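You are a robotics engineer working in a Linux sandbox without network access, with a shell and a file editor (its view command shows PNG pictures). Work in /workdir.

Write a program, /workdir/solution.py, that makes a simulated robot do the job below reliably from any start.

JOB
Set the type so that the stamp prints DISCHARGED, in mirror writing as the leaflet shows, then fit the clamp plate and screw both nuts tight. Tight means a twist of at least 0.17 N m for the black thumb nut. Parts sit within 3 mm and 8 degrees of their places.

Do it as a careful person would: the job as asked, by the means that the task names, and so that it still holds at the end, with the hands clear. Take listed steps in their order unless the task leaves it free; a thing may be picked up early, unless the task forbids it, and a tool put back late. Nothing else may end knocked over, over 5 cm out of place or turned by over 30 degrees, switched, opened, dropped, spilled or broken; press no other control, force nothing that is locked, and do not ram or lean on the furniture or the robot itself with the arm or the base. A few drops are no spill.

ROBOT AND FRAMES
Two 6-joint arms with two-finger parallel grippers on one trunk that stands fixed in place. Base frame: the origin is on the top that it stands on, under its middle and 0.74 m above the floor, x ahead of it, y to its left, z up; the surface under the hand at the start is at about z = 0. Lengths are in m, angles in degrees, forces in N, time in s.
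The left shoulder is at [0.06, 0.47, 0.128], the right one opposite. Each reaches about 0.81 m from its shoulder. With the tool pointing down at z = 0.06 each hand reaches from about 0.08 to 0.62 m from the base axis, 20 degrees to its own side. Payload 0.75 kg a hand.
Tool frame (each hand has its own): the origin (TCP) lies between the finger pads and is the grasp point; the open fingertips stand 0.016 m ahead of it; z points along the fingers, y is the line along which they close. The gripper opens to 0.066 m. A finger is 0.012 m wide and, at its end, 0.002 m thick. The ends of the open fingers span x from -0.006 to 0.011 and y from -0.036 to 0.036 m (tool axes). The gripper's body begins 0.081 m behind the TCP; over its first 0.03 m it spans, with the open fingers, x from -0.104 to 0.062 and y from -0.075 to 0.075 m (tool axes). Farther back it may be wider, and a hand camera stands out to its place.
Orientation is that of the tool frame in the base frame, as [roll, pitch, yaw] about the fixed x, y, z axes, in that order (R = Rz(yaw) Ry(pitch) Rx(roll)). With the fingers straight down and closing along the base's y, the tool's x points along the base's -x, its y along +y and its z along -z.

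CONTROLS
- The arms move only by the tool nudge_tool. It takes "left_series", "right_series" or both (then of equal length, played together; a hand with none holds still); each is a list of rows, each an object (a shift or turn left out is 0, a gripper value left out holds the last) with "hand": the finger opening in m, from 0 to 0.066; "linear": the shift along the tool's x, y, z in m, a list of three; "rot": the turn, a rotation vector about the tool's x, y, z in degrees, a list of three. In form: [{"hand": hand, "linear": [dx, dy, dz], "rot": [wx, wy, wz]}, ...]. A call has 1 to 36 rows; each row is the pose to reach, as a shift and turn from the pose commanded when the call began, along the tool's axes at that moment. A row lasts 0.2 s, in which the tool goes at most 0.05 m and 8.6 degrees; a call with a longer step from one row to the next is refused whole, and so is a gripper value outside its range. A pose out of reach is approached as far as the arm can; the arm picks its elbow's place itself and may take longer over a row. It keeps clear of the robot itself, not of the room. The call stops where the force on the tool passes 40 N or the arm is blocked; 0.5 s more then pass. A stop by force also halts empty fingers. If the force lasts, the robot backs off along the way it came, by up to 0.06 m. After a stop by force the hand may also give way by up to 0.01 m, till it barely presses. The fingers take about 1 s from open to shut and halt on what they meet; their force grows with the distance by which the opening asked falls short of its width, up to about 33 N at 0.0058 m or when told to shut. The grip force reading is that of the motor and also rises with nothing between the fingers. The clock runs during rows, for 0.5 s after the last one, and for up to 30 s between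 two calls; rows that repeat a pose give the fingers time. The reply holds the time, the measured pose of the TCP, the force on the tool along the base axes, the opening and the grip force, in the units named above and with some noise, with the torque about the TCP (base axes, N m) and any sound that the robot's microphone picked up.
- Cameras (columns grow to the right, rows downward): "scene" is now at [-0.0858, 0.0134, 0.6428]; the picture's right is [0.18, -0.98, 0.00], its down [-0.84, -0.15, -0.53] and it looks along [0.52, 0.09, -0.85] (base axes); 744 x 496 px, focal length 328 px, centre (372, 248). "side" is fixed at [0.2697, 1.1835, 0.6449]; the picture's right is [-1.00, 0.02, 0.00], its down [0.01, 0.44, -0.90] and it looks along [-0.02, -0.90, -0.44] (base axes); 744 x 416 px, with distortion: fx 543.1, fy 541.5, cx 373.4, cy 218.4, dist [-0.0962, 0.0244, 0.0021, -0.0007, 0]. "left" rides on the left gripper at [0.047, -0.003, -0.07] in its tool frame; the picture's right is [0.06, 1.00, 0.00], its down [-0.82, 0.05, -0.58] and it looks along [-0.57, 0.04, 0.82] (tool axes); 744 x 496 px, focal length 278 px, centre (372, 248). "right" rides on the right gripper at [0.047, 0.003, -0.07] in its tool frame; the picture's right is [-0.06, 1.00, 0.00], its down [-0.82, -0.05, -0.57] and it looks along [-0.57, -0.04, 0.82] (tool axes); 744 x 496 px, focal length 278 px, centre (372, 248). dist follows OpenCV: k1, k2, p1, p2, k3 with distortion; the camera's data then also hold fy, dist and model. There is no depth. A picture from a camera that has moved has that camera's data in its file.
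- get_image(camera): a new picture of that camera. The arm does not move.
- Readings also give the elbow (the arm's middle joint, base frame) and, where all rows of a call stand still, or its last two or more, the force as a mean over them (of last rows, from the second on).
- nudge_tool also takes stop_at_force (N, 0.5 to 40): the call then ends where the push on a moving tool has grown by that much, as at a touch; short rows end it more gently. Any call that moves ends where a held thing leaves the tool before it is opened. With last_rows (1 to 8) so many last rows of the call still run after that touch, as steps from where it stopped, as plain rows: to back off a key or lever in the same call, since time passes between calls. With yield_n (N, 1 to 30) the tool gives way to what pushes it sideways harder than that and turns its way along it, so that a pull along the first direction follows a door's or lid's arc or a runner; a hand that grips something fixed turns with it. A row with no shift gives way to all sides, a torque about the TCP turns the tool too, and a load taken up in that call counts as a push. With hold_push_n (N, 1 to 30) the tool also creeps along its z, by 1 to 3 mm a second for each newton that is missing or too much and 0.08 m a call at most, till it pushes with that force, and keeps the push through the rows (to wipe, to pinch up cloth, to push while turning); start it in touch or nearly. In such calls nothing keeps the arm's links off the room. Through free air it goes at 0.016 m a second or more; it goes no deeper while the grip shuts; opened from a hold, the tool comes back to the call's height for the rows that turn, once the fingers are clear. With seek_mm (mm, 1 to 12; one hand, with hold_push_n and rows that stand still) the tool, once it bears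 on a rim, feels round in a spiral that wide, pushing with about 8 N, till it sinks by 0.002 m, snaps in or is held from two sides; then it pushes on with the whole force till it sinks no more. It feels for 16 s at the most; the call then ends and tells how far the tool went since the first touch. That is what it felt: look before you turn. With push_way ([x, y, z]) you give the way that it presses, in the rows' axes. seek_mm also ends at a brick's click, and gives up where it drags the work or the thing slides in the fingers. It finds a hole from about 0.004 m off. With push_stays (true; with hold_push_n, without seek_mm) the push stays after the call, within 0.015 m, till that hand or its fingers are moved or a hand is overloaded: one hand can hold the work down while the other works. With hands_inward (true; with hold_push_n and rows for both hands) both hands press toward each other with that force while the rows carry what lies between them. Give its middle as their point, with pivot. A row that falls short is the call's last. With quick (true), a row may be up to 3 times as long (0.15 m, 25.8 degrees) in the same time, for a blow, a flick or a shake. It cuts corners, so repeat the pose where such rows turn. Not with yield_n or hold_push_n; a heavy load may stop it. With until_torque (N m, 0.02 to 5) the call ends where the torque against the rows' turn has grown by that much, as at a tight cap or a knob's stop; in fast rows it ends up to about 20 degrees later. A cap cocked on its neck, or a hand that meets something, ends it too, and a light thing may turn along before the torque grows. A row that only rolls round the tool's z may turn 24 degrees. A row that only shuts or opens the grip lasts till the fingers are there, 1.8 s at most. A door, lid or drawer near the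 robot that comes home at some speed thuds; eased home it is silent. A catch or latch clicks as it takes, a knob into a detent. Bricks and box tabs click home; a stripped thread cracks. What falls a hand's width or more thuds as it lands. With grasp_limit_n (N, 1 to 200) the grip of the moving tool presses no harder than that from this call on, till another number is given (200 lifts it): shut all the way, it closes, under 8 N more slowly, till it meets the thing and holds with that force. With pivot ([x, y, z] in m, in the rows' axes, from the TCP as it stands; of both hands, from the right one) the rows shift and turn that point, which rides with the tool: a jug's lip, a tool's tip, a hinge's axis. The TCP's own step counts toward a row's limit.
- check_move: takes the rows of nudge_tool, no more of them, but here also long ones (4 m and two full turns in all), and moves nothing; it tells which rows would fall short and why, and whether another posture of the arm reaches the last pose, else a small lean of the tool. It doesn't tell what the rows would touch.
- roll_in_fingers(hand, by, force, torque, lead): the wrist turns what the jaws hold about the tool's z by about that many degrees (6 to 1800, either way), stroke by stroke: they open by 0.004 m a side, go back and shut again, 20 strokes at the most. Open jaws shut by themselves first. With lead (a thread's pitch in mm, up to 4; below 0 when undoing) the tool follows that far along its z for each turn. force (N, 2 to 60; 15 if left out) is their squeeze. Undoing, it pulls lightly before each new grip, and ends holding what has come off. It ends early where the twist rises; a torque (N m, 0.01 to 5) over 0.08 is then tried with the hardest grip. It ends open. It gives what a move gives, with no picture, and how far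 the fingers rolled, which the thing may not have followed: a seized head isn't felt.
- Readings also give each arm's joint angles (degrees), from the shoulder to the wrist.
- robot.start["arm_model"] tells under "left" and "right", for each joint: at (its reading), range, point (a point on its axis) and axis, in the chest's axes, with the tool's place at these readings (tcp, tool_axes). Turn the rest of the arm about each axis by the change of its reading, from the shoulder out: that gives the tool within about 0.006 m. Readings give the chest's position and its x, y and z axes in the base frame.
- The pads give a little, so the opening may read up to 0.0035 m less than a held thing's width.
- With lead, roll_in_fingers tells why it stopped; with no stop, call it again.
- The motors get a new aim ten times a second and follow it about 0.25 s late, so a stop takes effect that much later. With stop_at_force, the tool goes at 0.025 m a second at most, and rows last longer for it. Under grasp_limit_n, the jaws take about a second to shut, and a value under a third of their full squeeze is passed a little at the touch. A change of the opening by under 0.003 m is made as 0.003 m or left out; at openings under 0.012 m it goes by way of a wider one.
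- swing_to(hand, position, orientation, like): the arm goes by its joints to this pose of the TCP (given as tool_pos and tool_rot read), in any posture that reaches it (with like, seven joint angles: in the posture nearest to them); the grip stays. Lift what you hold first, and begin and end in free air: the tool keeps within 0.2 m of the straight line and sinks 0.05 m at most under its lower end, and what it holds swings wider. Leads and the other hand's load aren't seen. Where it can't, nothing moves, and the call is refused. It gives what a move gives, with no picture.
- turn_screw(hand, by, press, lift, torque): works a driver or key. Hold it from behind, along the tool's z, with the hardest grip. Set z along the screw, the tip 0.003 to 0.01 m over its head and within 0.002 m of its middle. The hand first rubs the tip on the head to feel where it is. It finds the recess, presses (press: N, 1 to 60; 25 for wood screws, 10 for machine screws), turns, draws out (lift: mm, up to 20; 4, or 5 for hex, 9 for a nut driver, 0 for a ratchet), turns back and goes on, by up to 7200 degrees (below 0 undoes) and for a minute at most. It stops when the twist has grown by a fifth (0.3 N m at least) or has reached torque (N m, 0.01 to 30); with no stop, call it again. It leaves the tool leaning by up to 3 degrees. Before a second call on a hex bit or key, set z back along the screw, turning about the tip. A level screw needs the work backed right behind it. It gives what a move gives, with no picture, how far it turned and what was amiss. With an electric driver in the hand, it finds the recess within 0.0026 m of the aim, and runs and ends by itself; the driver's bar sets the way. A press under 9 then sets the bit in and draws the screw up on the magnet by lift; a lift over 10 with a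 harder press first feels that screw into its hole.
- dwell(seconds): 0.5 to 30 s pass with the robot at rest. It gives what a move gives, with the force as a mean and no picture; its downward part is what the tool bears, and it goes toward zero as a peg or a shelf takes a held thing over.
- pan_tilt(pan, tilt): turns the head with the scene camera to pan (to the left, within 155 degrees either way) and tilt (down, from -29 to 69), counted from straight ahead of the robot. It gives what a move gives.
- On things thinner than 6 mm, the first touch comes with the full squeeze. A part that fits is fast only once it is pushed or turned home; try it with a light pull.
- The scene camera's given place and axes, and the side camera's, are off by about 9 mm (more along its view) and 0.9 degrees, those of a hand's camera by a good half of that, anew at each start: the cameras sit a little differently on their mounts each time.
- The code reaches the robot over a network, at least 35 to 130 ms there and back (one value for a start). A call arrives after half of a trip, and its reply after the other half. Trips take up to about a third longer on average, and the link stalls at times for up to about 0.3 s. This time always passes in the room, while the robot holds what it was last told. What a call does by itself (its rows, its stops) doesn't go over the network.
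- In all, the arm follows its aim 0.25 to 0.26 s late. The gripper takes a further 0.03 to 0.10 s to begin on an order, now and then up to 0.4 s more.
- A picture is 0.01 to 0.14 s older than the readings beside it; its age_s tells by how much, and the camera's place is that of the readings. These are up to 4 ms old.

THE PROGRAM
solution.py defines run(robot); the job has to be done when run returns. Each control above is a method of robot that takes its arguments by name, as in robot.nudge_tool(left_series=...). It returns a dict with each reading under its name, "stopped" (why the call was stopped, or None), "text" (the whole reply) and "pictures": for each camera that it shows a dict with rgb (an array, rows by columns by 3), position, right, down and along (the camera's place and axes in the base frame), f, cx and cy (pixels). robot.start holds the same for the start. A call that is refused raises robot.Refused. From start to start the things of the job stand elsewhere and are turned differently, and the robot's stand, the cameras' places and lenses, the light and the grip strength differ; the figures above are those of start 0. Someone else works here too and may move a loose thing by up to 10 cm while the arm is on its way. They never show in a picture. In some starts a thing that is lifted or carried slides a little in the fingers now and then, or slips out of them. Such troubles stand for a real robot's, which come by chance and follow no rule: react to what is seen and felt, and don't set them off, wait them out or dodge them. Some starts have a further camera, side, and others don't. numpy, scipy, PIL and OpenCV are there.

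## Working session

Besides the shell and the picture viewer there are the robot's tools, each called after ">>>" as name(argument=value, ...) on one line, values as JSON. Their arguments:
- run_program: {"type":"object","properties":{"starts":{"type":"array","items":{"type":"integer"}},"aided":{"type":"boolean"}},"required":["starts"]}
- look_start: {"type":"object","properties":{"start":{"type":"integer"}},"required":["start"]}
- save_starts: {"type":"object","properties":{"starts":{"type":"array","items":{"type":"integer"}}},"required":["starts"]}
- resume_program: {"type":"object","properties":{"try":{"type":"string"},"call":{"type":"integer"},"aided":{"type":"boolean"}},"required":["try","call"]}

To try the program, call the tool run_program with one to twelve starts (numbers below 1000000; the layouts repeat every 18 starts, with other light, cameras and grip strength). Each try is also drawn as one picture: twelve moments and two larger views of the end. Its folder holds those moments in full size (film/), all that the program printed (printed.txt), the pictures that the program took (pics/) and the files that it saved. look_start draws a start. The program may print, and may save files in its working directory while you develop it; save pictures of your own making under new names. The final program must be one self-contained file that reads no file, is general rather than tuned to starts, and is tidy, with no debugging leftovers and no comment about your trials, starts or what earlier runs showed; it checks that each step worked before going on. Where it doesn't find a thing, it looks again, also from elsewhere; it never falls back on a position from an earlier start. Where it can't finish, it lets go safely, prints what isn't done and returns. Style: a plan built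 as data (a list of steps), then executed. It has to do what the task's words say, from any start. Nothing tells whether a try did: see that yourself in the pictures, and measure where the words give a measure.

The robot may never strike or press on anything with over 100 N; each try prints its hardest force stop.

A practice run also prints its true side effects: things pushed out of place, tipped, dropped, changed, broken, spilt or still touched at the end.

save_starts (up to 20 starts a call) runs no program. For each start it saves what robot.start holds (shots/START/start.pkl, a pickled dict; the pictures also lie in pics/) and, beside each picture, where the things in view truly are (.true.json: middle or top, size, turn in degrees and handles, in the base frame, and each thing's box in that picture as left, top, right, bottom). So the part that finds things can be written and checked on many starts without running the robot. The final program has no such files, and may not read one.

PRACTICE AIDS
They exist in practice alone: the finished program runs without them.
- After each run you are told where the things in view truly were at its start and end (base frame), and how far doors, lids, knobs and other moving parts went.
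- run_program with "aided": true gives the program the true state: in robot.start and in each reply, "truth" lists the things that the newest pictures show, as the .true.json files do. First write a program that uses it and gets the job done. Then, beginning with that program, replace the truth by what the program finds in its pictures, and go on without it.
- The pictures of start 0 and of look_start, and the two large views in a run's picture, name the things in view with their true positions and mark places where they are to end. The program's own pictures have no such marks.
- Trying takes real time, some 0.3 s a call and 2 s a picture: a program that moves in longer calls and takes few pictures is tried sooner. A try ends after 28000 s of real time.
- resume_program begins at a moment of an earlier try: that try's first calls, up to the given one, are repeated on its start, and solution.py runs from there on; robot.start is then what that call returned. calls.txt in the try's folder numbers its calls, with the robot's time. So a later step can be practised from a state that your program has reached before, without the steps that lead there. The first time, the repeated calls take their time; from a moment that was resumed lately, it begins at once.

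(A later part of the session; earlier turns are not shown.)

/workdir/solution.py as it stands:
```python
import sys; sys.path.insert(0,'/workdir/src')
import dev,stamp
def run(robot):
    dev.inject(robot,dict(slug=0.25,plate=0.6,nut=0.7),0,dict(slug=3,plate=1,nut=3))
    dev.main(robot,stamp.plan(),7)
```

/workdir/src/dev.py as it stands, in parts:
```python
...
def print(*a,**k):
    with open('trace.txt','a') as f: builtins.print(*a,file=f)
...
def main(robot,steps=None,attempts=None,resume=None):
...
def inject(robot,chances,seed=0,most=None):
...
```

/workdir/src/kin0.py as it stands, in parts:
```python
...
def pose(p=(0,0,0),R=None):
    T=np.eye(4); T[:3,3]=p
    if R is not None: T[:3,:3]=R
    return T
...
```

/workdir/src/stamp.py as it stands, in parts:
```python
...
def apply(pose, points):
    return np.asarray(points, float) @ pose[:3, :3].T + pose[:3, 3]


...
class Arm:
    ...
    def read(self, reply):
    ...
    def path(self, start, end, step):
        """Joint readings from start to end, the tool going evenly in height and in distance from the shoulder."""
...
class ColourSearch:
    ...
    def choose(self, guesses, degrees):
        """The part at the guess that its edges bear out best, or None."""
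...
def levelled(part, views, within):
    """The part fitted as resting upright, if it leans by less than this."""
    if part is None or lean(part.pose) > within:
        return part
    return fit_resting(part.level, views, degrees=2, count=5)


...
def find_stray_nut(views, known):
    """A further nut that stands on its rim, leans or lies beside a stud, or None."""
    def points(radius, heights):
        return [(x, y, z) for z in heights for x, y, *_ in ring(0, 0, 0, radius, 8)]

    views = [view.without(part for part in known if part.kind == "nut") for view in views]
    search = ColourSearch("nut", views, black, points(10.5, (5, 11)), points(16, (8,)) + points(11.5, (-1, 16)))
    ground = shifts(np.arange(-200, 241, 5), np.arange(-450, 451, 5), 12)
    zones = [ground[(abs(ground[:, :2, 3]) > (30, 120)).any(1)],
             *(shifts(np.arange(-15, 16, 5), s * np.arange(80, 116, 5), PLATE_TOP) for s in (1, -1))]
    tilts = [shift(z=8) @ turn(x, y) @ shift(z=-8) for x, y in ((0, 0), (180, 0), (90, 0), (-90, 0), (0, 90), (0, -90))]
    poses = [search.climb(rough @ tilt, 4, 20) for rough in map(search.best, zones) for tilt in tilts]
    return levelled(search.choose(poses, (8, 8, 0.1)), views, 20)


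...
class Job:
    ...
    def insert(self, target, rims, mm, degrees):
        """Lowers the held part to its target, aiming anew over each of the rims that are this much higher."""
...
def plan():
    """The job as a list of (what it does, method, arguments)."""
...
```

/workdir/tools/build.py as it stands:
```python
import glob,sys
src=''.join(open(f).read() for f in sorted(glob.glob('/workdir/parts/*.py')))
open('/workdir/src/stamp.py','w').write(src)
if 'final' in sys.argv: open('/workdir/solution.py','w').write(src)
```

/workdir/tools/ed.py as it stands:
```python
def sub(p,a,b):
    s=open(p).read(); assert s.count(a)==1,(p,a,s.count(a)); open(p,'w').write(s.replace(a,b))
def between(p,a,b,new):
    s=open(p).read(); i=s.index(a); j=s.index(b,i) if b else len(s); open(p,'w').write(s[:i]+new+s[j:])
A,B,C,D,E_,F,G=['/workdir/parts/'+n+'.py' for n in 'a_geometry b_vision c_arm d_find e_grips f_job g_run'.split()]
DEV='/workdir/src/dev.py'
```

```bash
cd /workdir && export OMP_NUM_THREADS=1 && python - <<'E'
import sys; sys.path.insert(0,'tools')
from ed import *
sub(D,'''    return levelled(search.choose(poses, (8, 8, 0.1)), views, 20)
''','''    beside_type = [pose for pose in poses if pose[2, 3] < 60 or abs(apply(pose, (0, 0, 8))[1]) > 76]
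    return levelled(search.choose(beside_type, (8, 8, 0.1)), views, 20)
''')
E
python tools/build.py; (python tools/harness.py 1 > /tmp/o1.txt 2>&1 &) ; python tools/harness.py 2 > /tmp/o2.txt 2>&1; sleep 15; cat /tmp/o1.txt /tmp/o2.txt | awk '{print $1,$2,$3,$(NF-2),$(NF-1),$NF}' ; grep -c FAIL /tmp/o1.txt /tmp/o2.txt; python -m pyflakes src/stamp.py 2>&1 | head
```

```text
0 [285. 25.] 16 picks 2s
1 [235. -25.] 19 picks 1s
2 [185. 25.] 15 picks 1s
3 [235. -25.] 14 picks 1s
4 [335. 75.] 20 picks 3s
5 [185. -25.] 15 picks 1s
6 [235. -25.] 16 picks 1s
7 [185. 25.] 17 picks 1s
8 [235. -25.] 18 picks 2s
9 [185. 25.] 13 picks 1s
10 [185. 25.] 17 picks 2s
11 [185. -25.] 15 picks 1s
12 [235. -25.] 16 picks 2s
13 [185. 25.] 16 picks 1s
14 [235. -25.] 15 picks 1s
15 [235. -25.] 14 picks 0s
16 [185. 25.] 14 picks 1s
17 [235. -25.] 14 picks 1s
0 [285. 25.] 15 picks 2s
1 [235. -25.] 18 picks 1s
2 [185. 25.] 15 picks 1s
3 [235. -25.] 14 picks 1s
4 [335. 75.] 21 picks 3s
5 [185. -25.] 15 picks 1s
6 [235. -25.] 15 picks 1s
7 [185. 25.] 16 picks 1s
8 [235. -25.] 18 picks 1s
9 [185. 25.] 13 picks 1s
10 [185. 25.] 16 picks 2s
11 [185. -25.] 16 picks 1s
12 [235. -25.] 17 picks 2s
13 [185. 25.] 17 picks 1s
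14 [235. -25.] 16 picks 1s
15 [235. -25.] 14 picks 0s
16 [185. 25.] 14 picks 1s
17 [235. -25.] 14 picks 1s
/tmp/o1.txt:0
/tmp/o2.txt:0
python3.13: No module named pyflakes
```

```bash
cd /workdir && python tools/build.py final && python -c "
import ast;s=open('solution.py').read();ast.parse(s);print(len(s.splitlines()),max(map(len,s.splitlines())))" && cp -r parts /tmp/parts_v32
```

```text
1844 120
```

>>> run_program(starts=[180,185,187,189,191,193])

```text
start 180: the program ran to its end; ended at 1303 s after 715 calls; force stops 0; side effects: none; picture: runs/032_start180/film.png
truly, at the start (base frame, m): letter d slug middle [0.355, -0.239, 0.025], turned 127.0 degrees; letter i slug middle [0.2, 0.381, 0.006], turned -85.0 degrees; letter s slug middle [0.183, -0.283, 0.025], turned -138.0 degrees; letter c slug middle [0.404, 0.284, 0.025], turned 98.0 degrees; letter h slug middle [0.345, 0.239, 0.025], turned 152.0 degrees; letter a slug middle [0.279, -0.251, 0.025], turned -109.0 degrees; letter r slug middle [0.404, 0.333, 0.025], turned -109.0 degrees; letter g slug middle [0.205, 0.008, 0.025], turned 62.0 degrees; letter e slug middle [0.352, 0.288, 0.025], turned -56.0 degrees; letter d slug middle [0.415, -0.291, 0.025], turned 41.0 degrees; brass clamp plate middle [0.395, 0.025, 0.021], turned -90.0 degrees; black thumb nut middle [0.292, 0.167, 0.016], turned -3.0 degrees; black thumb nut middle [0.247, -0.114, 0.016], turned -168.0 degrees; stamp holder middle [0.285, 0.025, 0.053], turned -90.0 degrees; letter n slug middle [0.33, -0.155, 0.025], turned -90.0 degrees; letter t slug middle [0.23, 0.205, 0.025], turned -90.0 degrees
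truly, at the end (base frame, m): letter d slug middle [0.285, 0.086, 0.087], turned -90.0 degrees; letter i slug middle [0.285, -0.022, 0.087], turned -90.0 degrees; letter s slug middle [0.285, -0.009, 0.087], turned 90.0 degrees; letter c slug middle [0.285, 0.004, 0.087], turned -90.0 degrees; letter h slug middle [0.285, 0.018, 0.087], turned 90.0 degrees; letter a slug middle [0.285, 0.032, 0.087], turned -90.0 degrees; letter r slug middle [0.285, 0.045, 0.087], turned -90.0 degrees; letter g slug middle [0.285, 0.058, 0.087], turned -90.0 degrees; letter e slug middle [0.285, 0.072, 0.087], turned -90.0 degrees; letter d slug middle [0.285, -0.036, 0.087], turned -90.0 degrees; brass clamp plate middle [0.284, 0.026, 0.084], turned -90.0 degrees; black thumb nut middle [0.285, 0.123, 0.093], turned -110.0 degrees; black thumb nut middle [0.285, -0.073, 0.093], turned 179.0 degrees; letter t slug middle [0.23, 0.205, 0.025], turned -90.0 degrees; letter n slug middle [0.33, -0.155, 0.025], turned -90.0 degrees

start 185: the program ran to its end; ended at 1427 s after 754 calls; force stops 0; side effects: none; picture: runs/032_start185/film.png
truly, at the start (base frame, m): letter d slug middle [0.147, -0.291, 0.025], turned 88.0 degrees; letter i slug middle [0.175, 0.247, 0.025], turned 101.0 degrees; letter s slug middle [0.33, -0.307, 0.025], turned 36.0 degrees; letter c slug middle [0.163, 0.289, 0.025], turned 134.0 degrees; letter h slug middle [0.145, 0.113, 0.025], turned 138.0 degrees; letter a slug middle [0.245, -0.383, 0.006], turned 135.0 degrees; letter r slug middle [0.102, 0.258, 0.025], turned 29.0 degrees; letter g slug middle [0.125, -0.046, 0.025], turned -43.0 degrees; letter e slug middle [0.305, 0.286, 0.025], turned -80.0 degrees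; letter d slug middle [0.282, -0.308, 0.025], turned 109.0 degrees; brass clamp plate middle [0.295, -0.025, 0.021], turned -90.0 degrees; black thumb nut middle [0.254, 0.186, 0.016], turned 16.0 degrees; black thumb nut middle [0.3, -0.215, 0.016], turned -90.0 degrees; stamp leaflet middle [0.445, -0.025, 0.133], turned -90.0 degrees; stamp holder middle [0.185, -0.025, 0.053], turned -90.0 degrees; letter n slug middle [0.23, -0.205, 0.025], turned -90.0 degrees
truly, at the end (base frame, m): letter d slug middle [0.185, 0.035, 0.087], turned -90.0 degrees; letter i slug middle [0.185, -0.072, 0.087], turned 90.0 degrees; letter s slug middle [0.185, -0.059, 0.087], turned -90.0 degrees; letter c slug middle [0.185, -0.045, 0.087], turned -90.0 degrees; letter h slug middle [0.185, -0.032, 0.087], turned 90.0 degrees; letter a slug middle [0.185, -0.019, 0.087], turned -90.0 degrees; letter r slug middle [0.185, -0.005, 0.087], turned -89.0 degrees; letter g slug middle [0.185, 0.008, 0.087], turned -90.0 degrees; letter e slug middle [0.185, 0.022, 0.087], turned -90.0 degrees; letter d slug middle [0.185, -0.086, 0.087], turned -90.0 degrees; brass clamp plate middle [0.185, -0.024, 0.084], turned -90.0 degrees; black thumb nut middle [0.185, 0.073, 0.093], turned -161.0 degrees; black thumb nut middle [0.185, -0.123, 0.093], turned -56.0 degrees; letter n slug middle [0.23, -0.205, 0.025], turned -90.0 degrees; letter t slug middle [0.13, 0.155, 0.025], turned -90.0 degrees
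fit the clamp plate: the right arm did not get through: stopped in row 5 (right hand): the held thing left the tool; the commanded pose is now the measured one

start 187: the program ran to its end; ended at 1491 s after 844 calls; force stops 0; side effects: none; picture: runs/032_start187/film.png
truly, at the start (base frame, m): letter d slug middle [0.152, -0.334, 0.006], turned 127.0 degrees; letter i slug middle [0.306, 0.326, 0.025], turned 24.0 degrees; letter s slug middle [0.288, -0.261, 0.025], turned -102.0 degrees; letter c slug middle [0.18, 0.286, 0.025], turned -158.0 degrees; letter h slug middle [0.124, 0.026, 0.025], turned 77.0 degrees; letter a slug middle [0.094, -0.286, 0.025], turned -128.0 degrees; letter r slug middle [0.265, 0.294, 0.025], turned -56.0 degrees; letter g slug middle [0.115, -0.06, 0.025], turned -100.0 degrees; letter e slug middle [0.227, 0.345, 0.025], turned -167.0 degrees; letter d slug middle [0.093, -0.24, 0.025], turned -109.0 degrees; brass clamp plate middle [0.295, 0.025, 0.021], turned -90.0 degrees; black thumb nut middle [0.176, 0.214, 0.016], turned -161.0 degrees; black thumb nut middle [0.139, -0.121, 0.016], turned 179.0 degrees; stamp leaflet middle [0.445, 0.025, 0.133], turned -90.0 degrees; letter n slug middle [0.23, -0.155, 0.025], turned -90.0 degrees; stamp holder middle [0.185, 0.025, 0.053], turned -90.0 degrees
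truly, at the end (base frame, m): letter d slug middle [0.185, 0.086, 0.087], turned -90.0 degrees; letter i slug middle [0.185, -0.022, 0.087], turned -90.0 degrees; letter s slug middle [0.185, -0.008, 0.087], turned 90.0 degrees; letter c slug middle [0.185, 0.005, 0.087], turned -91.0 degrees; letter h slug middle [0.185, 0.019, 0.087], turned -90.0 degrees; letter a slug middle [0.185, 0.032, 0.087], turned -90.0 degrees; letter r slug middle [0.185, 0.046, 0.087], turned -90.0 degrees; letter g slug middle [0.185, 0.059, 0.087], turned -90.0 degrees; letter e slug middle [0.185, 0.072, 0.087], turned -90.0 degrees; letter d slug middle [0.185, -0.035, 0.087], turned -90.0 degrees; brass clamp plate middle [0.184, 0.026, 0.084], turned -90.0 degrees; black thumb nut middle [0.185, 0.123, 0.093], turned 84.0 degrees; black thumb nut middle [0.185, -0.073, 0.093], turned -149.0 degrees; letter n slug middle [0.23, -0.155, 0.025], turned -90.0 degrees; letter t slug middle [0.13, 0.205, 0.025], turned -90.0 degrees
set letter 6, A: the right arm did not get through: stopped in row 5 (right hand): the held thing left the tool; the commanded pose is now the measured one

start 189: the program ran to its end; ended at 1378 s after 731 calls; force stops 0; side effects: none; picture: runs/032_start189/film.png
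truly, at the start (base frame, m): letter d slug middle [0.274, -0.197, 0.025], turned -101.0 degrees; letter i slug middle [0.107, 0.289, 0.025], turned 129.0 degrees; letter s slug middle [0.188, -0.242, 0.025], turned -45.0 degrees; letter c slug middle [0.308, 0.354, 0.025], turned 2.0 degrees; letter h slug middle [0.255, 0.111, 0.025], turned -170.0 degrees; letter a slug middle [0.166, -0.199, 0.025], turned 60.0 degrees; letter r slug middle [0.284, 0.306, 0.025], turned 19.0 degrees; letter g slug middle [0.141, -0.06, 0.025], turned -172.0 degrees; letter e slug middle [0.19, 0.273, 0.025], turned 47.0 degrees; letter d slug middle [0.274, -0.237, 0.025], turned 0.0 degrees; brass clamp plate middle [0.295, 0.025, 0.021], turned -90.0 degrees; black thumb nut middle [0.232, 0.242, 0.016], turned 161.0 degrees; black thumb nut middle [0.312, -0.119, 0.016], turned -24.0 degrees; stamp leaflet middle [0.445, 0.025, 0.133], turned -90.0 degrees; letter n slug middle [0.23, -0.155, 0.025], turned -90.0 degrees; stamp holder middle [0.185, 0.025, 0.053], turned -90.0 degrees
truly, at the end (base frame, m): letter d slug middle [0.185, -0.036, 0.087], turned -90.0 degrees; letter i slug middle [0.185, -0.022, 0.087], turned 90.0 degrees; letter s slug middle [0.185, -0.009, 0.087], turned -90.0 degrees; letter c slug middle [0.185, 0.005, 0.087], turned -90.0 degrees; letter h slug middle [0.185, 0.018, 0.087], turned 90.0 degrees; letter a slug middle [0.185, 0.032, 0.087], turned -90.0 degrees; letter r slug middle [0.185, 0.045, 0.087], turned -90.0 degrees; letter g slug middle [0.185, 0.059, 0.087], turned -90.0 degrees; letter e slug middle [0.185, 0.072, 0.087], turned -90.0 degrees; letter d slug middle [0.185, 0.085, 0.087], turned -90.0 degrees; brass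 clamp plate middle [0.184, 0.026, 0.084], turned 90.0 degrees; black thumb nut middle [0.185, 0.123, 0.093], turned -30.0 degrees; black thumb nut middle [0.185, -0.073, 0.093], turned -35.0 degrees; letter t slug middle [0.13, 0.205, 0.025], turned -90.0 degrees; seal press leaflet middle [0.419, -0.859, 0.398], turned -90.0 degrees; letter n slug middle [0.23, -0.155, 0.025], turned -90.0 degrees
set letter 4, C: the left arm did not get through: stopped in row 5 (left hand): the held thing left the tool; the commanded pose is now the measured one

start 191: the program ran to its end; ended at 1644 s after 836 calls; force stops 0; side effects: none; picture: runs/032_start191/film.png
truly, at the start (base frame, m): letter d slug middle [0.281, -0.38, 0.006], turned -107.0 degrees; letter i slug middle [0.278, 0.262, 0.025], turned -151.0 degrees; letter s slug middle [0.162, -0.269, 0.025], turned 59.0 degrees; letter c slug middle [0.183, 0.221, 0.025], turned -153.0 degrees; letter h slug middle [0.168, 0.153, 0.025], turned -112.0 degrees; letter a slug middle [0.285, -0.297, 0.025], turned 107.0 degrees; letter r slug middle [0.123, 0.295, 0.025], turned -54.0 degrees; letter g slug middle [0.139, -0.138, 0.025], turned 169.0 degrees; letter e slug middle [0.175, 0.322, 0.006], turned 141.0 degrees; letter d slug middle [0.189, -0.341, 0.025], turned -167.0 degrees; brass clamp plate middle [0.295, -0.025, 0.021], turned -90.0 degrees; black thumb nut middle [0.26, 0.186, 0.016], turned 115.0 degrees; black thumb nut middle [0.11, -0.094, 0.016], turned 174.0 degrees; stamp holder middle [0.185, -0.025, 0.053], turned -90.0 degrees; stamp leaflet middle [0.445, -0.025, 0.133], turned -90.0 degrees; stamp board middle [0.205, -0.025, 0.032], turned -90.0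 degrees
truly, at the end (base frame, m): letter d slug middle [0.184, 0.036, 0.087], turned -90.0 degrees; letter i slug middle [0.184, -0.072, 0.087], turned 90.0 degrees; letter s slug middle [0.184, -0.059, 0.087], turned -90.0 degrees; letter c slug middle [0.184, -0.045, 0.087], turned -90.0 degrees; letter h slug middle [0.184, -0.032, 0.087], turned 90.0 degrees; letter a slug middle [0.184, -0.018, 0.087], turned -90.0 degrees; letter r slug middle [0.184, -0.005, 0.087], turned -90.0 degrees; letter g slug middle [0.184, 0.009, 0.087], turned -90.0 degrees; letter e slug middle [0.184, 0.022, 0.087], turned -90.0 degrees; letter d slug middle [0.184, -0.086, 0.087], turned -90.0 degrees; brass clamp plate middle [0.185, -0.025, 0.084], turned -90.0 degrees; black thumb nut middle [0.185, 0.073, 0.093], turned -3.0 degrees; black thumb nut middle [0.185, -0.123, 0.093], turned -161.0 degrees; letter n slug middle [0.23, -0.205, 0.025], turned -90.0 degrees; letter t slug middle [0.13, 0.155, 0.025], turned -90.0 degrees
set letter 9, E: the left arm did not get through: stopped in row 36 (left hand): the held thing left the tool; the commanded pose is now the measured one
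set letter 9, E: the left arm did not get through: stopped in row 33 (left hand): the held thing left the tool; the commanded pose is now the measured one

start 193: the program ran to its end; ended at 1381 s after 711 calls; force stops 0; side effects: none; picture: runs/032_start193/film.png
truly, at the start (base frame, m): letter d slug middle [0.301, -0.207, 0.025], turned -147.0 degrees; letter i slug middle [0.23, 0.344, 0.025], turned -74.0 degrees; letter s slug middle [0.264, -0.331, 0.006], turned 131.0 degrees; letter c slug middle [0.273, 0.333, 0.025], turned 29.0 degrees; letter h slug middle [0.258, 0.223, 0.025], turned -70.0 degrees; letter a slug middle [0.326, -0.242, 0.025], turned -106.0 degrees; letter r slug middle [0.367, 0.324, 0.006], turned -150.0 degrees; letter g slug middle [0.11, -0.177, 0.025], turned 170.0 degrees; letter e slug middle [0.127, 0.351, 0.025], turned -178.0 degrees; letter d slug middle [0.156, -0.295, 0.025], turned 96.0 degrees; brass clamp plate middle [0.295, 0.025, 0.021], turned -90.0 degrees; black thumb nut middle [0.111, 0.031, 0.016], turned 101.0 degrees; black thumb nut middle [0.247, -0.051, 0.016], turned 21.0 degrees; stamp leaflet middle [0.445, 0.025, 0.133], turned -90.0 degrees; letter n slug middle [0.23, -0.155, 0.025], turned -90.0 degrees; stamp holder middle [0.185, 0.025, 0.053], turned -90.0 degrees
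truly, at the end (base frame, m): letter d slug middle [0.185, -0.036, 0.087], turned -90.0 degrees; letter i slug middle [0.184, -0.022, 0.087], turned -90.0 degrees; letter s slug middle [0.185, -0.009, 0.087], turned -90.0 degrees; letter c slug middle [0.185, 0.004, 0.087], turned -90.0 degrees; letter h slug middle [0.185, 0.018, 0.087], turned -90.0 degrees; letter a slug middle [0.185, 0.031, 0.087], turned -89.0 degrees; letter r slug middle [0.185, 0.045, 0.087], turned -89.0 degrees; letter g slug middle [0.185, 0.058, 0.087], turned -90.0 degrees; letter e slug middle [0.185, 0.072, 0.087], turned -90.0 degrees; letter d slug middle [0.185, 0.085, 0.087], turned -90.0 degrees; brass clamp plate middle [0.185, 0.026, 0.084], turned -90.0 degrees; black thumb nut middle [0.185, 0.123, 0.093], turned -7.0 degrees; black thumb nut middle [0.185, -0.073, 0.093], turned -111.0 degrees; letter t slug middle [0.13, 0.205, 0.025], turned -90.0 degrees; letter n slug middle [0.23, -0.155, 0.025], turned -90.0 degrees
set letter 3, S: a slug is not where it was
```

View /workdir/runs/032_start185/film.png

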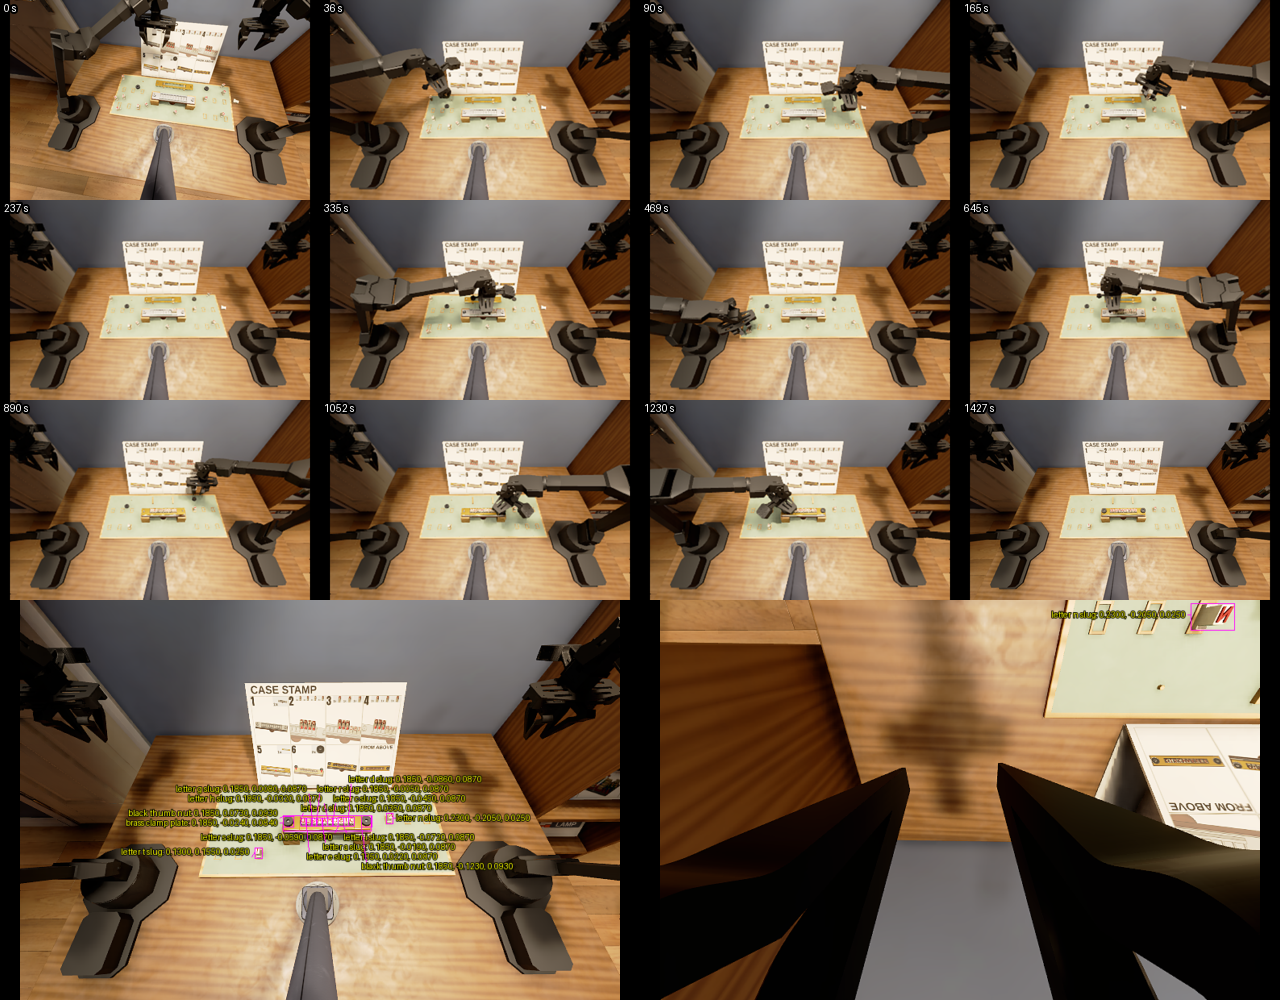

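```bash
cd /workdir; ls runs/032_start185 runs/032_start185/film; ls runs/032_start185/pics | wc -l; head -5 runs/032_start185/calls.txt; du -sh runs; df -h /workdir | tail -1
```

```text
runs/032_start185:
calls.txt
film
film.png
pics
printed.txt
solution.py

runs/032_start185/film:
00_0s.png
01_36s.png
02_90s.png
03_165s.png
04_237s.png
05_335s.png
06_469s.png
07_645s.png
08_890s.png
09_1052s.png
10_1230s.png
11_1427s.png
342
1 0.8 s swing_to
2 5.7 s nudge_tool
3 6.5 s swing_to
4 8.9 s nudge_tool
5 10.1 s pan_tilt
6.6G	runs
/dev/vda        252G  8.4G   73G  11% /
```

```bash
cd /workdir && ls runs/032_start185/pics | grep png | tail -32 | tr '\n' ' '; python - <<'E'
import cv2,glob,numpy as np
f=sorted(glob.glob('/workdir/runs/032_start185/pics/*.png'))
a=cv2.imread(f[-1]); b=cv2.imread('/workdir/runs/032_start185/film/11_1427s.png'); print(b.shape)
h,w=b.shape[:2]
c=b[int(h*.18):int(h*.68),int(w*.33):int(w*.7)]; c=cv2.resize(c,None,fx=744/c.shape[1],fy=744/c.shape[1],interpolation=cv2.INTER_CUBIC)
H=max(a.shape[0],c.shape[0]); o=np.zeros((H,1488,3),np.uint8); o[:a.shape[0],:744]=a; o[:c.shape[0],744:]=c
cv2.imwrite('/workdir/v/end185.png',o)
E
```

```text
590_right.png 605_right.png 613_right.png 620_right.png 627_right.png 633_right.png 640_right.png 648_right.png 655_right.png 662_right.png 668_right.png 673_right.png 680_right.png 691_right.png 697_right.png 705_right.png 711_left.png 713_left.png 717_left.png 720_left.png 722_left.png 729_left.png 737_left.png 746_left.png 752_left.png 761_left.png 770_left.png 777_left.png 786_left.png 793_left.png 800_left.png 808_left.png (400, 640, 3)
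```

View /workdir/v/end185.png

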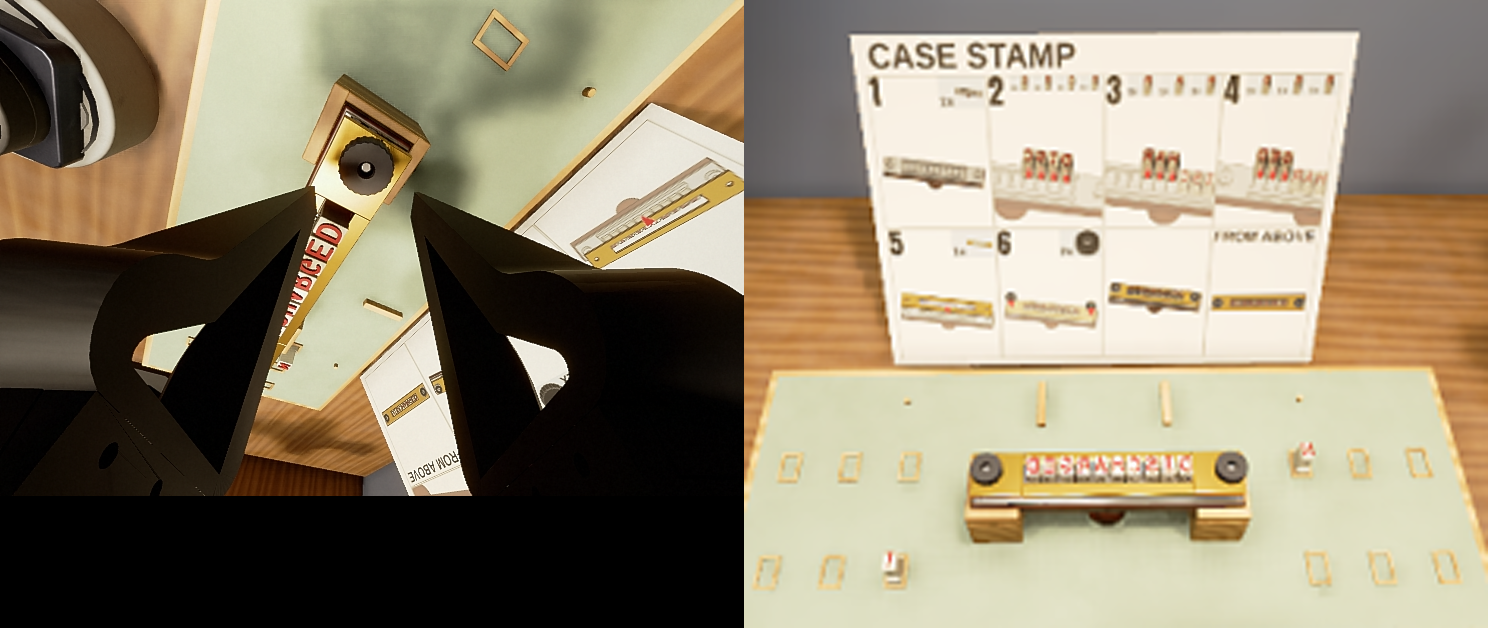

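```bash
cd /workdir && cp solution.py /tmp/solution_v32.py && cat > solution.py <<'E'
import sys; sys.path.insert(0,'/workdir/src')
import dev,stamp
def run(robot):
    dev.inject(robot,dict(slug=0.0,plate=0.9,nut=0.7),1,dict(slug=0,plate=2,nut=3))
    dev.main(robot,stamp.plan())
E
```

```text
(no output)
```

>>> run_program(starts=[198,200,202,204,208,213])

```text
start 198: the program ran to its end; ended at 1774 s after 882 calls; force stops 0; side effects: none; picture: runs/033_start198/film.png
truly, at the start (base frame, m): letter d slug middle [0.355, -0.239, 0.025], turned 127.0 degrees; letter i slug middle [0.2, 0.381, 0.006], turned -85.0 degrees; letter s slug middle [0.183, -0.283, 0.025], turned -138.0 degrees; letter c slug middle [0.404, 0.284, 0.025], turned 98.0 degrees; letter h slug middle [0.345, 0.239, 0.025], turned 152.0 degrees; letter a slug middle [0.279, -0.251, 0.025], turned -109.0 degrees; letter r slug middle [0.404, 0.333, 0.025], turned -109.0 degrees; letter g slug middle [0.205, 0.008, 0.025], turned 62.0 degrees; letter e slug middle [0.352, 0.288, 0.025], turned -56.0 degrees; letter d slug middle [0.415, -0.291, 0.025], turned 41.0 degrees; brass clamp plate middle [0.395, 0.025, 0.021], turned -90.0 degrees; black thumb nut middle [0.292, 0.167, 0.016], turned -3.0 degrees; black thumb nut middle [0.247, -0.114, 0.016], turned -168.0 degrees; letter n slug middle [0.33, -0.155, 0.025], turned -90.0 degrees; stamp holder middle [0.285, 0.025, 0.053], turned -90.0 degrees; letter t slug middle [0.23, 0.205, 0.025], turned -90.0 degrees
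truly, at the end (base frame, m): letter d slug middle [0.285, -0.036, 0.087], turned -90.0 degrees; letter i slug middle [0.285, -0.022, 0.087], turned -90.0 degrees; letter s slug middle [0.285, -0.009, 0.087], turned 90.0 degrees; letter c slug middle [0.285, 0.005, 0.087], turned -90.0 degrees; letter h slug middle [0.285, 0.018, 0.087], turned 90.0 degrees; letter a slug middle [0.285, 0.032, 0.087], turned -90.0 degrees; letter r slug middle [0.285, 0.045, 0.087], turned -90.0 degrees; letter g slug middle [0.285, 0.059, 0.087], turned -90.0 degrees; letter e slug middle [0.283, 0.072, 0.088], turned -90.0 degrees; letter d slug middle [0.285, 0.086, 0.087], turned -91.0 degrees; brass clamp plate middle [0.206, 0.025, 0.013], turned -91.0 degrees; black thumb nut middle [0.292, 0.167, 0.016], turned -3.0 degrees; black thumb nut middle [0.247, -0.114, 0.016], turned -168.0 degrees; letter t slug middle [0.23, 0.205, 0.025], turned -90.0 degrees; letter n slug middle [0.33, -0.155, 0.025], turned -90.0 degrees
DROP plate None at [ -3.   0. 141.] w0
fit the clamp plate: the left arm did not get through: dropped on purpose
fit the clamp plate: there is no way to take a plate
fit the clamp plate: there is no way to take a plate
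fit the clamp plate: there is no way to take a plate
fit the clamp plate: there is no way to take a plate
fit the clamp plate: there is no way to take a plate
fit the clamp plate: there is no way to take a plate
fit the clamp plate: there is no way to take a plate
fit the clamp plate: there is no way to take a plate
fit the clamp plate: there is no way to take a plate
Not done: fit the clamp plate; start the right nut; tighten the right nut; start the left nut; tighten the left nut; take the hands clear

start 200: the program ran to its end; ended at 1523 s after 800 calls; force stops 0; side effects: none; picture: runs/033_start200/film.png
truly, at the start (base frame, m): letter d slug middle [0.163, -0.24, 0.025], turned -175.0 degrees; letter i slug middle [0.278, 0.3, 0.025], turned 131.0 degrees; letter s slug middle [0.159, -0.297, 0.025], turned -159.0 degrees; letter c slug middle [0.28, 0.26, 0.025], turned -100.0 degrees; letter h slug middle [0.119, -0.023, 0.025], turned -126.0 degrees; letter a slug middle [0.257, -0.266, 0.025], turned 46.0 degrees; letter r slug middle [0.312, 0.342, 0.025], turned 176.0 degrees; letter g slug middle [0.132, -0.085, 0.025], turned 73.0 degrees; letter e slug middle [0.087, 0.297, 0.025], turned 57.0 degrees; letter d slug middle [0.088, -0.273, 0.025], turned -175.0 degrees; brass clamp plate middle [0.295, 0.025, 0.021], turned -90.0 degrees; black thumb nut middle [0.116, 0.089, 0.016], turned -71.0 degrees; black thumb nut middle [0.261, -0.194, 0.016], turned -158.0 degrees; letter n slug middle [0.23, -0.155, 0.025], turned -90.0 degrees; stamp holder middle [0.185, 0.025, 0.053], turned -90.0 degrees; stamp leaflet middle [0.445, 0.025, 0.133], turned -90.0 degrees
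truly, at the end (base frame, m): letter d slug middle [0.185, 0.086, 0.087], turned -90.0 degrees; letter i slug middle [0.185, -0.022, 0.087], turned 90.0 degrees; letter s slug middle [0.185, -0.008, 0.087], turned 90.0 degrees; letter c slug middle [0.185, 0.005, 0.087], turned -90.0 degrees; letter h slug middle [0.185, 0.019, 0.087], turned 90.0 degrees; letter a slug middle [0.185, 0.032, 0.087], turned -90.0 degrees; letter r slug middle [0.185, 0.046, 0.087], turned -90.0 degrees; letter g slug middle [0.185, 0.059, 0.087], turned -90.0 degrees; letter e slug middle [0.185, 0.073, 0.087], turned -90.0 degrees; letter d slug middle [0.185, -0.035, 0.087], turned -90.0 degrees; brass clamp plate middle [0.248, 0.023, 0.013], turned -91.0 degrees; black thumb nut middle [0.116, 0.089, 0.016], turned -71.0 degrees; black thumb nut middle [0.261, -0.194, 0.016], turned -158.0 degrees; letter t slug middle [0.13, 0.205, 0.025], turned -90.0 degrees; letter n slug middle [0.23, -0.155, 0.025], turned -90.0 degrees
DROP plate None at [  0.  -0. 101.] w15
fit the clamp plate: the left arm was stopped
DROP plate None at [ 46.  -2. 140.] w0
fit the clamp plate: the left arm did not get through: dropped on purpose
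fit the clamp plate: there is no way to take a plate
fit the clamp plate: there is no way to take a plate
fit the clamp plate: there is no way to take a plate
fit the clamp plate: there is no way to take a plate
fit the clamp plate: there is no way to take a plate
fit the clamp plate: there is no way to take a plate
fit the clamp plate: there is no way to take a plate
fit the clamp plate: there is no way to take a plate
Not done: fit the clamp plate; start the right nut; tighten the right nut; start the left nut; tighten the left nut; take the hands clear

start 202: the program ran to its end; ended at 2266 s after 1297 calls; force stops 0; side effects: none; picture: runs/033_start202/film.png
truly, at the start (base frame, m): letter d slug middle [0.432, -0.203, 0.025], turned -160.0 degrees; letter i slug middle [0.459, 0.329, 0.025], turned 18.0 degrees; letter s slug middle [0.436, -0.29, 0.01], turned -173.0 degrees; letter c slug middle [0.251, 0.403, 0.025], turned 135.0 degrees; letter h slug middle [0.449, 0.209, 0.025], turned 116.0 degrees; letter a slug middle [0.408, -0.148, 0.025], turned -80.0 degrees; letter r slug middle [0.524, 0.349, 0.006], turned -84.0 degrees; letter g slug middle [0.42, -0.074, 0.025], turned 52.0 degrees; letter e slug middle [0.337, 0.347, 0.025], turned 147.0 degrees; letter d slug middle [0.198, -0.288, 0.006], turned 96.0 degrees; brass clamp plate middle [0.445, 0.075, 0.021], turned -90.0 degrees; black thumb nut middle [0.39, -0.003, 0.016], turned -96.0 degrees; black thumb nut middle [0.337, -0.108, 0.016], turned -112.0 degrees; stamp holder middle [0.335, 0.075, 0.053], turned -90.0 degrees; letter t slug middle [0.28, 0.255, 0.025], turned -90.0 degrees; letter n slug middle [0.38, -0.105, 0.025], turned -90.0 degrees
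truly, at the end (base frame, m): letter d slug middle [0.335, 0.014, 0.087], turned -90.0 degrees; letter i slug middle [0.335, 0.027, 0.087], turned -91.0 degrees; letter s slug middle [0.335, 0.041, 0.087], turned -90.0 degrees; letter c slug middle [0.335, 0.054, 0.087], turned -91.0 degrees; letter h slug middle [0.335, 0.068, 0.087], turned 90.0 degrees; letter a slug middle [0.335, 0.081, 0.087], turned -90.0 degrees; letter r slug middle [0.335, 0.095, 0.087], turned -90.0 degrees; letter g slug middle [0.336, 0.108, 0.087], turned -90.0 degrees; letter e slug middle [0.336, 0.122, 0.087], turned -90.0 degrees; letter d slug middle [0.336, 0.135, 0.087], turned -90.0 degrees; brass clamp plate middle [0.335, 0.075, 0.084], turned -90.0 degrees; black thumb nut middle [0.335, 0.172, 0.093], turned 157.0 degrees; black thumb nut middle [0.335, -0.024, 0.093], turned -55.0 degrees; letter t slug middle [0.28, 0.255, 0.025], turned -90.0 degrees; letter n slug middle [0.38, -0.105, 0.025], turned -90.0 degrees; stamp holder middle [0.335, 0.074, 0.053], turned -90.0 degrees
set letter 6, A: the right arm did not get through: stopped in row 3 (right hand): the held thing left the tool; the commanded pose is now the measured one
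set letter 6, A: the left arm did not get through: stopped in row 4 (left hand): the held thing left the tool; the commanded pose is now the measured one
set letter 9, E: the left arm did not get through: stopped in row 17 (left hand): the held thing left the tool; the commanded pose is now the measured one
DROP plate None at [113.  -1. 126.] w0
fit the clamp plate: the left arm did not get through: dropped on purpose
DROP plate None at [ -0.  -1. 100.] w38
fit the clamp plate: the left arm was stopped
DROP nut None at [   4. -146.  136.] w0
start the right nut: the right arm did not get through: dropped on purpose
DROP nut None at [   4. -129.  139.] w0
start the right nut: the right arm did not get through: dropped on purpose
DROP nut None at [  -9. -188.  139.] w0
start the right nut: the right arm did not get through: dropped on purpose

start 204: the program ran to its end; ended at 2110 s after 1089 calls; force stops 0; side effects: none; picture: runs/033_start204/film.png
truly, at the start (base frame, m): letter d slug middle [0.183, -0.284, 0.025], turned -7.0 degrees; letter i slug middle [0.251, 0.29, 0.025], turned 89.0 degrees; letter s slug middle [0.235, -0.261, 0.025], turned 116.0 degrees; letter c slug middle [0.358, 0.218, 0.025], turned -4.0 degrees; letter h slug middle [0.288, -0.024, 0.025], turned 149.0 degrees; letter a slug middle [0.37, -0.304, 0.025], turned -121.0 degrees; letter r slug middle [0.409, 0.277, 0.006], turned 146.0 degrees; letter g slug middle [0.181, -0.071, 0.025], turned 75.0 degrees; letter e slug middle [0.325, 0.294, 0.025], turned 62.0 degrees; letter d slug middle [0.387, -0.27, 0.025], turned -73.0 degrees; brass clamp plate middle [0.345, -0.025, 0.021], turned -90.0 degrees; black thumb nut middle [0.173, 0.12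, 0.016], turned -91.0 degrees; black thumb nut middle [0.286, -0.166, 0.016], turned 27.0 degrees; stamp holder middle [0.235, -0.025, 0.053], turned -90.0 degrees; stamp board middle [0.255, -0.025, 0.032], turned -90.0 degrees; letter t slug middle [0.18, 0.155, 0.025], turned -90.0 degrees
truly, at the end (base frame, m): letter d slug middle [0.235, 0.035, 0.087], turned -90.0 degrees; letter i slug middle [0.234, -0.073, 0.087], turned 90.0 degrees; letter s slug middle [0.235, -0.06, 0.087], turned 90.0 degrees; letter c slug middle [0.235, -0.046, 0.087], turned -90.0 degrees; letter h slug middle [0.234, -0.033, 0.087], turned -90.0 degrees; letter a slug middle [0.235, -0.019, 0.087], turned -90.0 degrees; letter r slug middle [0.235, -0.006, 0.087], turned -90.0 degrees; letter g slug middle [0.235, 0.008, 0.087], turned -90.0 degrees; letter e slug middle [0.235, 0.021, 0.087], turned -90.0 degrees; letter d slug middle [0.235, -0.087, 0.087], turned -90.0 degrees; brass clamp plate middle [0.235, -0.026, 0.084], turned -90.0 degrees; black thumb nut middle [0.235, 0.072, 0.093], turned 78.0 degrees; black thumb nut middle [0.234, -0.124, 0.093], turned 10.0 degrees; letter n slug middle [0.28, -0.206, 0.025], turned -90.0 degrees; letter t slug middle [0.18, 0.154, 0.025], turned -90.0 degrees
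set letter 7, R: a slug is not where it was
DROP plate None at [ 1. -1. 99.] w15
fit the clamp plate: the right arm was stopped
DROP plate None at [  0.   1. 105.] w38
fit the clamp plate: the right arm was stopped
fit the clamp plate: the right arm did not get through: stopped in row 2 (right hand): the held thing left the tool; the commanded pose is now the measured one
DROP nut None at [   9. -103.  137.] w0
start the right nut: the right arm did not get through: dropped on purpose
DROP nut None at [  37. -122.  138.] w0
start the right nut: the right arm did not get through: dropped on purpose
DROP nut None at [  1. -98. 103.] w24
start the right nut: the right arm was stopped

start 208: the program ran to its end; ended at 1501 s after 787 calls; force stops 0; side effects: none; picture: runs/033_start208/film.png
truly, at the start (base frame, m): letter d slug middle [0.313, -0.232, 0.025], turned -56.0 degrees; letter i slug middle [0.268, 0.249, 0.025], turned 0.0 degrees; letter s slug middle [0.248, -0.291, 0.025], turned 111.0 degrees; letter c slug middle [0.185, 0.284, 0.025], turned -58.0 degrees; letter h slug middle [0.123, 0.058, 0.025], turned -78.0 degrees; letter a slug middle [0.32, -0.339, 0.006], turned -128.0 degrees; letter r slug middle [0.165, 0.247, 0.025], turned -116.0 degrees; letter g slug middle [0.135, -0.087, 0.025], turned 26.0 degrees; letter e slug middle [0.298, 0.333, 0.025], turned 9.0 degrees; letter d slug middle [0.336, -0.272, 0.025], turned -4.0 degrees; brass clamp plate middle [0.295, 0.025, 0.021], turned -90.0 degrees; black thumb nut middle [0.238, 0.087, 0.016], turned -167.0 degrees; black thumb nut middle [0.274, -0.138, 0.016], turned -124.0 degrees; stamp leaflet middle [0.447, 0.009, 0.133], turned -90.0 degrees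; letter n slug middle [0.23, -0.155, 0.025], turned -90.0 degrees; stamp holder middle [0.185, 0.025, 0.053], turned -90.0 degrees
truly, at the end (base frame, m): letter d slug middle [0.185, 0.085, 0.087], turned -89.0 degrees; letter i slug middle [0.185, -0.023, 0.087], turned -90.0 degrees; letter s slug middle [0.185, -0.009, 0.087], turned 90.0 degrees; letter c slug middle [0.185, 0.005, 0.087], turned -90.0 degrees; letter h slug middle [0.185, 0.018, 0.087], turned -90.0 degrees; letter a slug middle [0.185, 0.031, 0.087], turned -90.0 degrees; letter r slug middle [0.185, 0.045, 0.087], turned -90.0 degrees; letter g slug middle [0.185, 0.059, 0.087], turned -90.0 degrees; letter e slug middle [0.185, 0.072, 0.087], turned -90.0 degrees; letter d slug middle [0.185, -0.036, 0.087], turned -90.0 degrees; brass clamp plate middle [0.25, 0.024, 0.021], turned -93.0 degrees; black thumb nut middle [0.243, 0.088, 0.017], turned -171.0 degrees; black thumb nut middle [0.274, -0.138, 0.016], turned -124.0 degrees; letter t slug middle [0.13, 0.205, 0.025], turned -90.0 degrees; letter n slug middle [0.23, -0.155, 0.025], turned -90.0 degrees
DROP plate None at [ 62.  -5. 140.] w0
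fit the clamp plate: the left arm did not get through: dropped on purpose
fit the clamp plate: there is no way to take a plate
fit the clamp plate: there is no way to take a plate
fit the clamp plate: there is no way to take a plate
fit the clamp plate: there is no way to take a plate
fit the clamp plate: there is no way to take a plate
fit the clamp plate: there is no way to take a plate
fit the clamp plate: there is no way to take a plate
fit the clamp plate: there is no way to take a plate
fit the clamp plate: there is no way to take a plate
Not done: fit the clamp plate; start the right nut; tighten the right nut; start the left nut; tighten the left nut; take the hands clear

start 213: the program ran to its end; ended at 1966 s after 1005 calls; force stops 0; side effects: none; picture: runs/033_start213/film.png
truly, at the start (base frame, m): letter d slug middle [0.207, -0.31, 0.025], turned -92.0 degrees; letter i slug middle [0.194, 0.234, 0.025], turned 81.0 degrees; letter s slug middle [0.222, -0.265, 0.025], turned -81.0 degrees; letter c slug middle [0.285, 0.237, 0.025], turned -105.0 degrees; letter h slug middle [0.193, 0.112, 0.025], turned 129.0 degrees; letter a slug middle [0.21, -0.344, 0.025], turned 56.0 degrees; letter r slug middle [0.348, 0.271, 0.025], turned -138.0 degrees; letter g slug middle [0.175, -0.077, 0.025], turned 10.0 degrees; letter e slug middle [0.215, 0.332, 0.006], turned 68.0 degrees; letter d slug middle [0.349, -0.32, 0.025], turned 81.0 degrees; brass clamp plate middle [0.345, -0.025, 0.021], turned -90.0 degrees; black thumb nut middle [0.165, 0.072, 0.016], turned 163.0 degrees; black thumb nut middle [0.18, -0.183, 0.016], turned -131.0 degrees; letter n slug middle [0.28, -0.205, 0.025], turned -90.0 degrees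; stamp holder middle [0.235, -0.025, 0.053], turned -90.0 degrees; stamp leaflet middle [0.495, -0.025, 0.133], turned -90.0 degrees
truly, at the end (base frame, m): letter d slug middle [0.234, -0.086, 0.087], turned -90.0 degrees; letter i slug middle [0.234, -0.072, 0.087], turned -90.0 degrees; letter s slug middle [0.234, -0.059, 0.087], turned -90.0 degrees; letter c slug middle [0.234, -0.045, 0.087], turned -90.0 degrees; letter h slug middle [0.234, -0.032, 0.087], turned 90.0 degrees; letter a slug middle [0.234, -0.018, 0.087], turned -90.0 degrees; letter r slug middle [0.234, -0.005, 0.087], turned -90.0 degrees; letter g slug middle [0.234, 0.009, 0.087], turned -90.0 degrees; letter e slug middle [0.234, 0.022, 0.087], turned -90.0 degrees; letter d slug middle [0.234, 0.036, 0.087], turned -90.0 degrees; brass clamp plate middle [0.234, -0.026, 0.084], turned -90.0 degrees; black thumb nut middle [0.235, 0.073, 0.093], turned 133.0 degrees; black thumb nut middle [0.235, -0.123, 0.093], turned -20.0 degrees; letter n slug middle [0.28, -0.205, 0.025], turned -90.0 degrees; letter t slug middle [0.18, 0.155, 0.025], turned -90.0 degrees
DROP plate None at [  4. -89. 154.] w0
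fit the clamp plate: the right arm did not get through: dropped on purpose
DROP plate None at [  7. -86. 121.] w0
fit the clamp plate: the right arm did not get through: dropped on purpose
fit the clamp plate: the plate is not to be seen
fit the clamp plate: the plate is not to be seen
DROP nut None at [  0. -99. 104.] w23
start the right nut: the right arm was stopped
DROP nut None at [ -1. -98. 106.] w23
start the right nut: the right arm did not get through: dropped on purpose
DROP nut None at [ -5.  97. 138.] w0
start the left nut: the left arm did not get through: dropped on purpose
```

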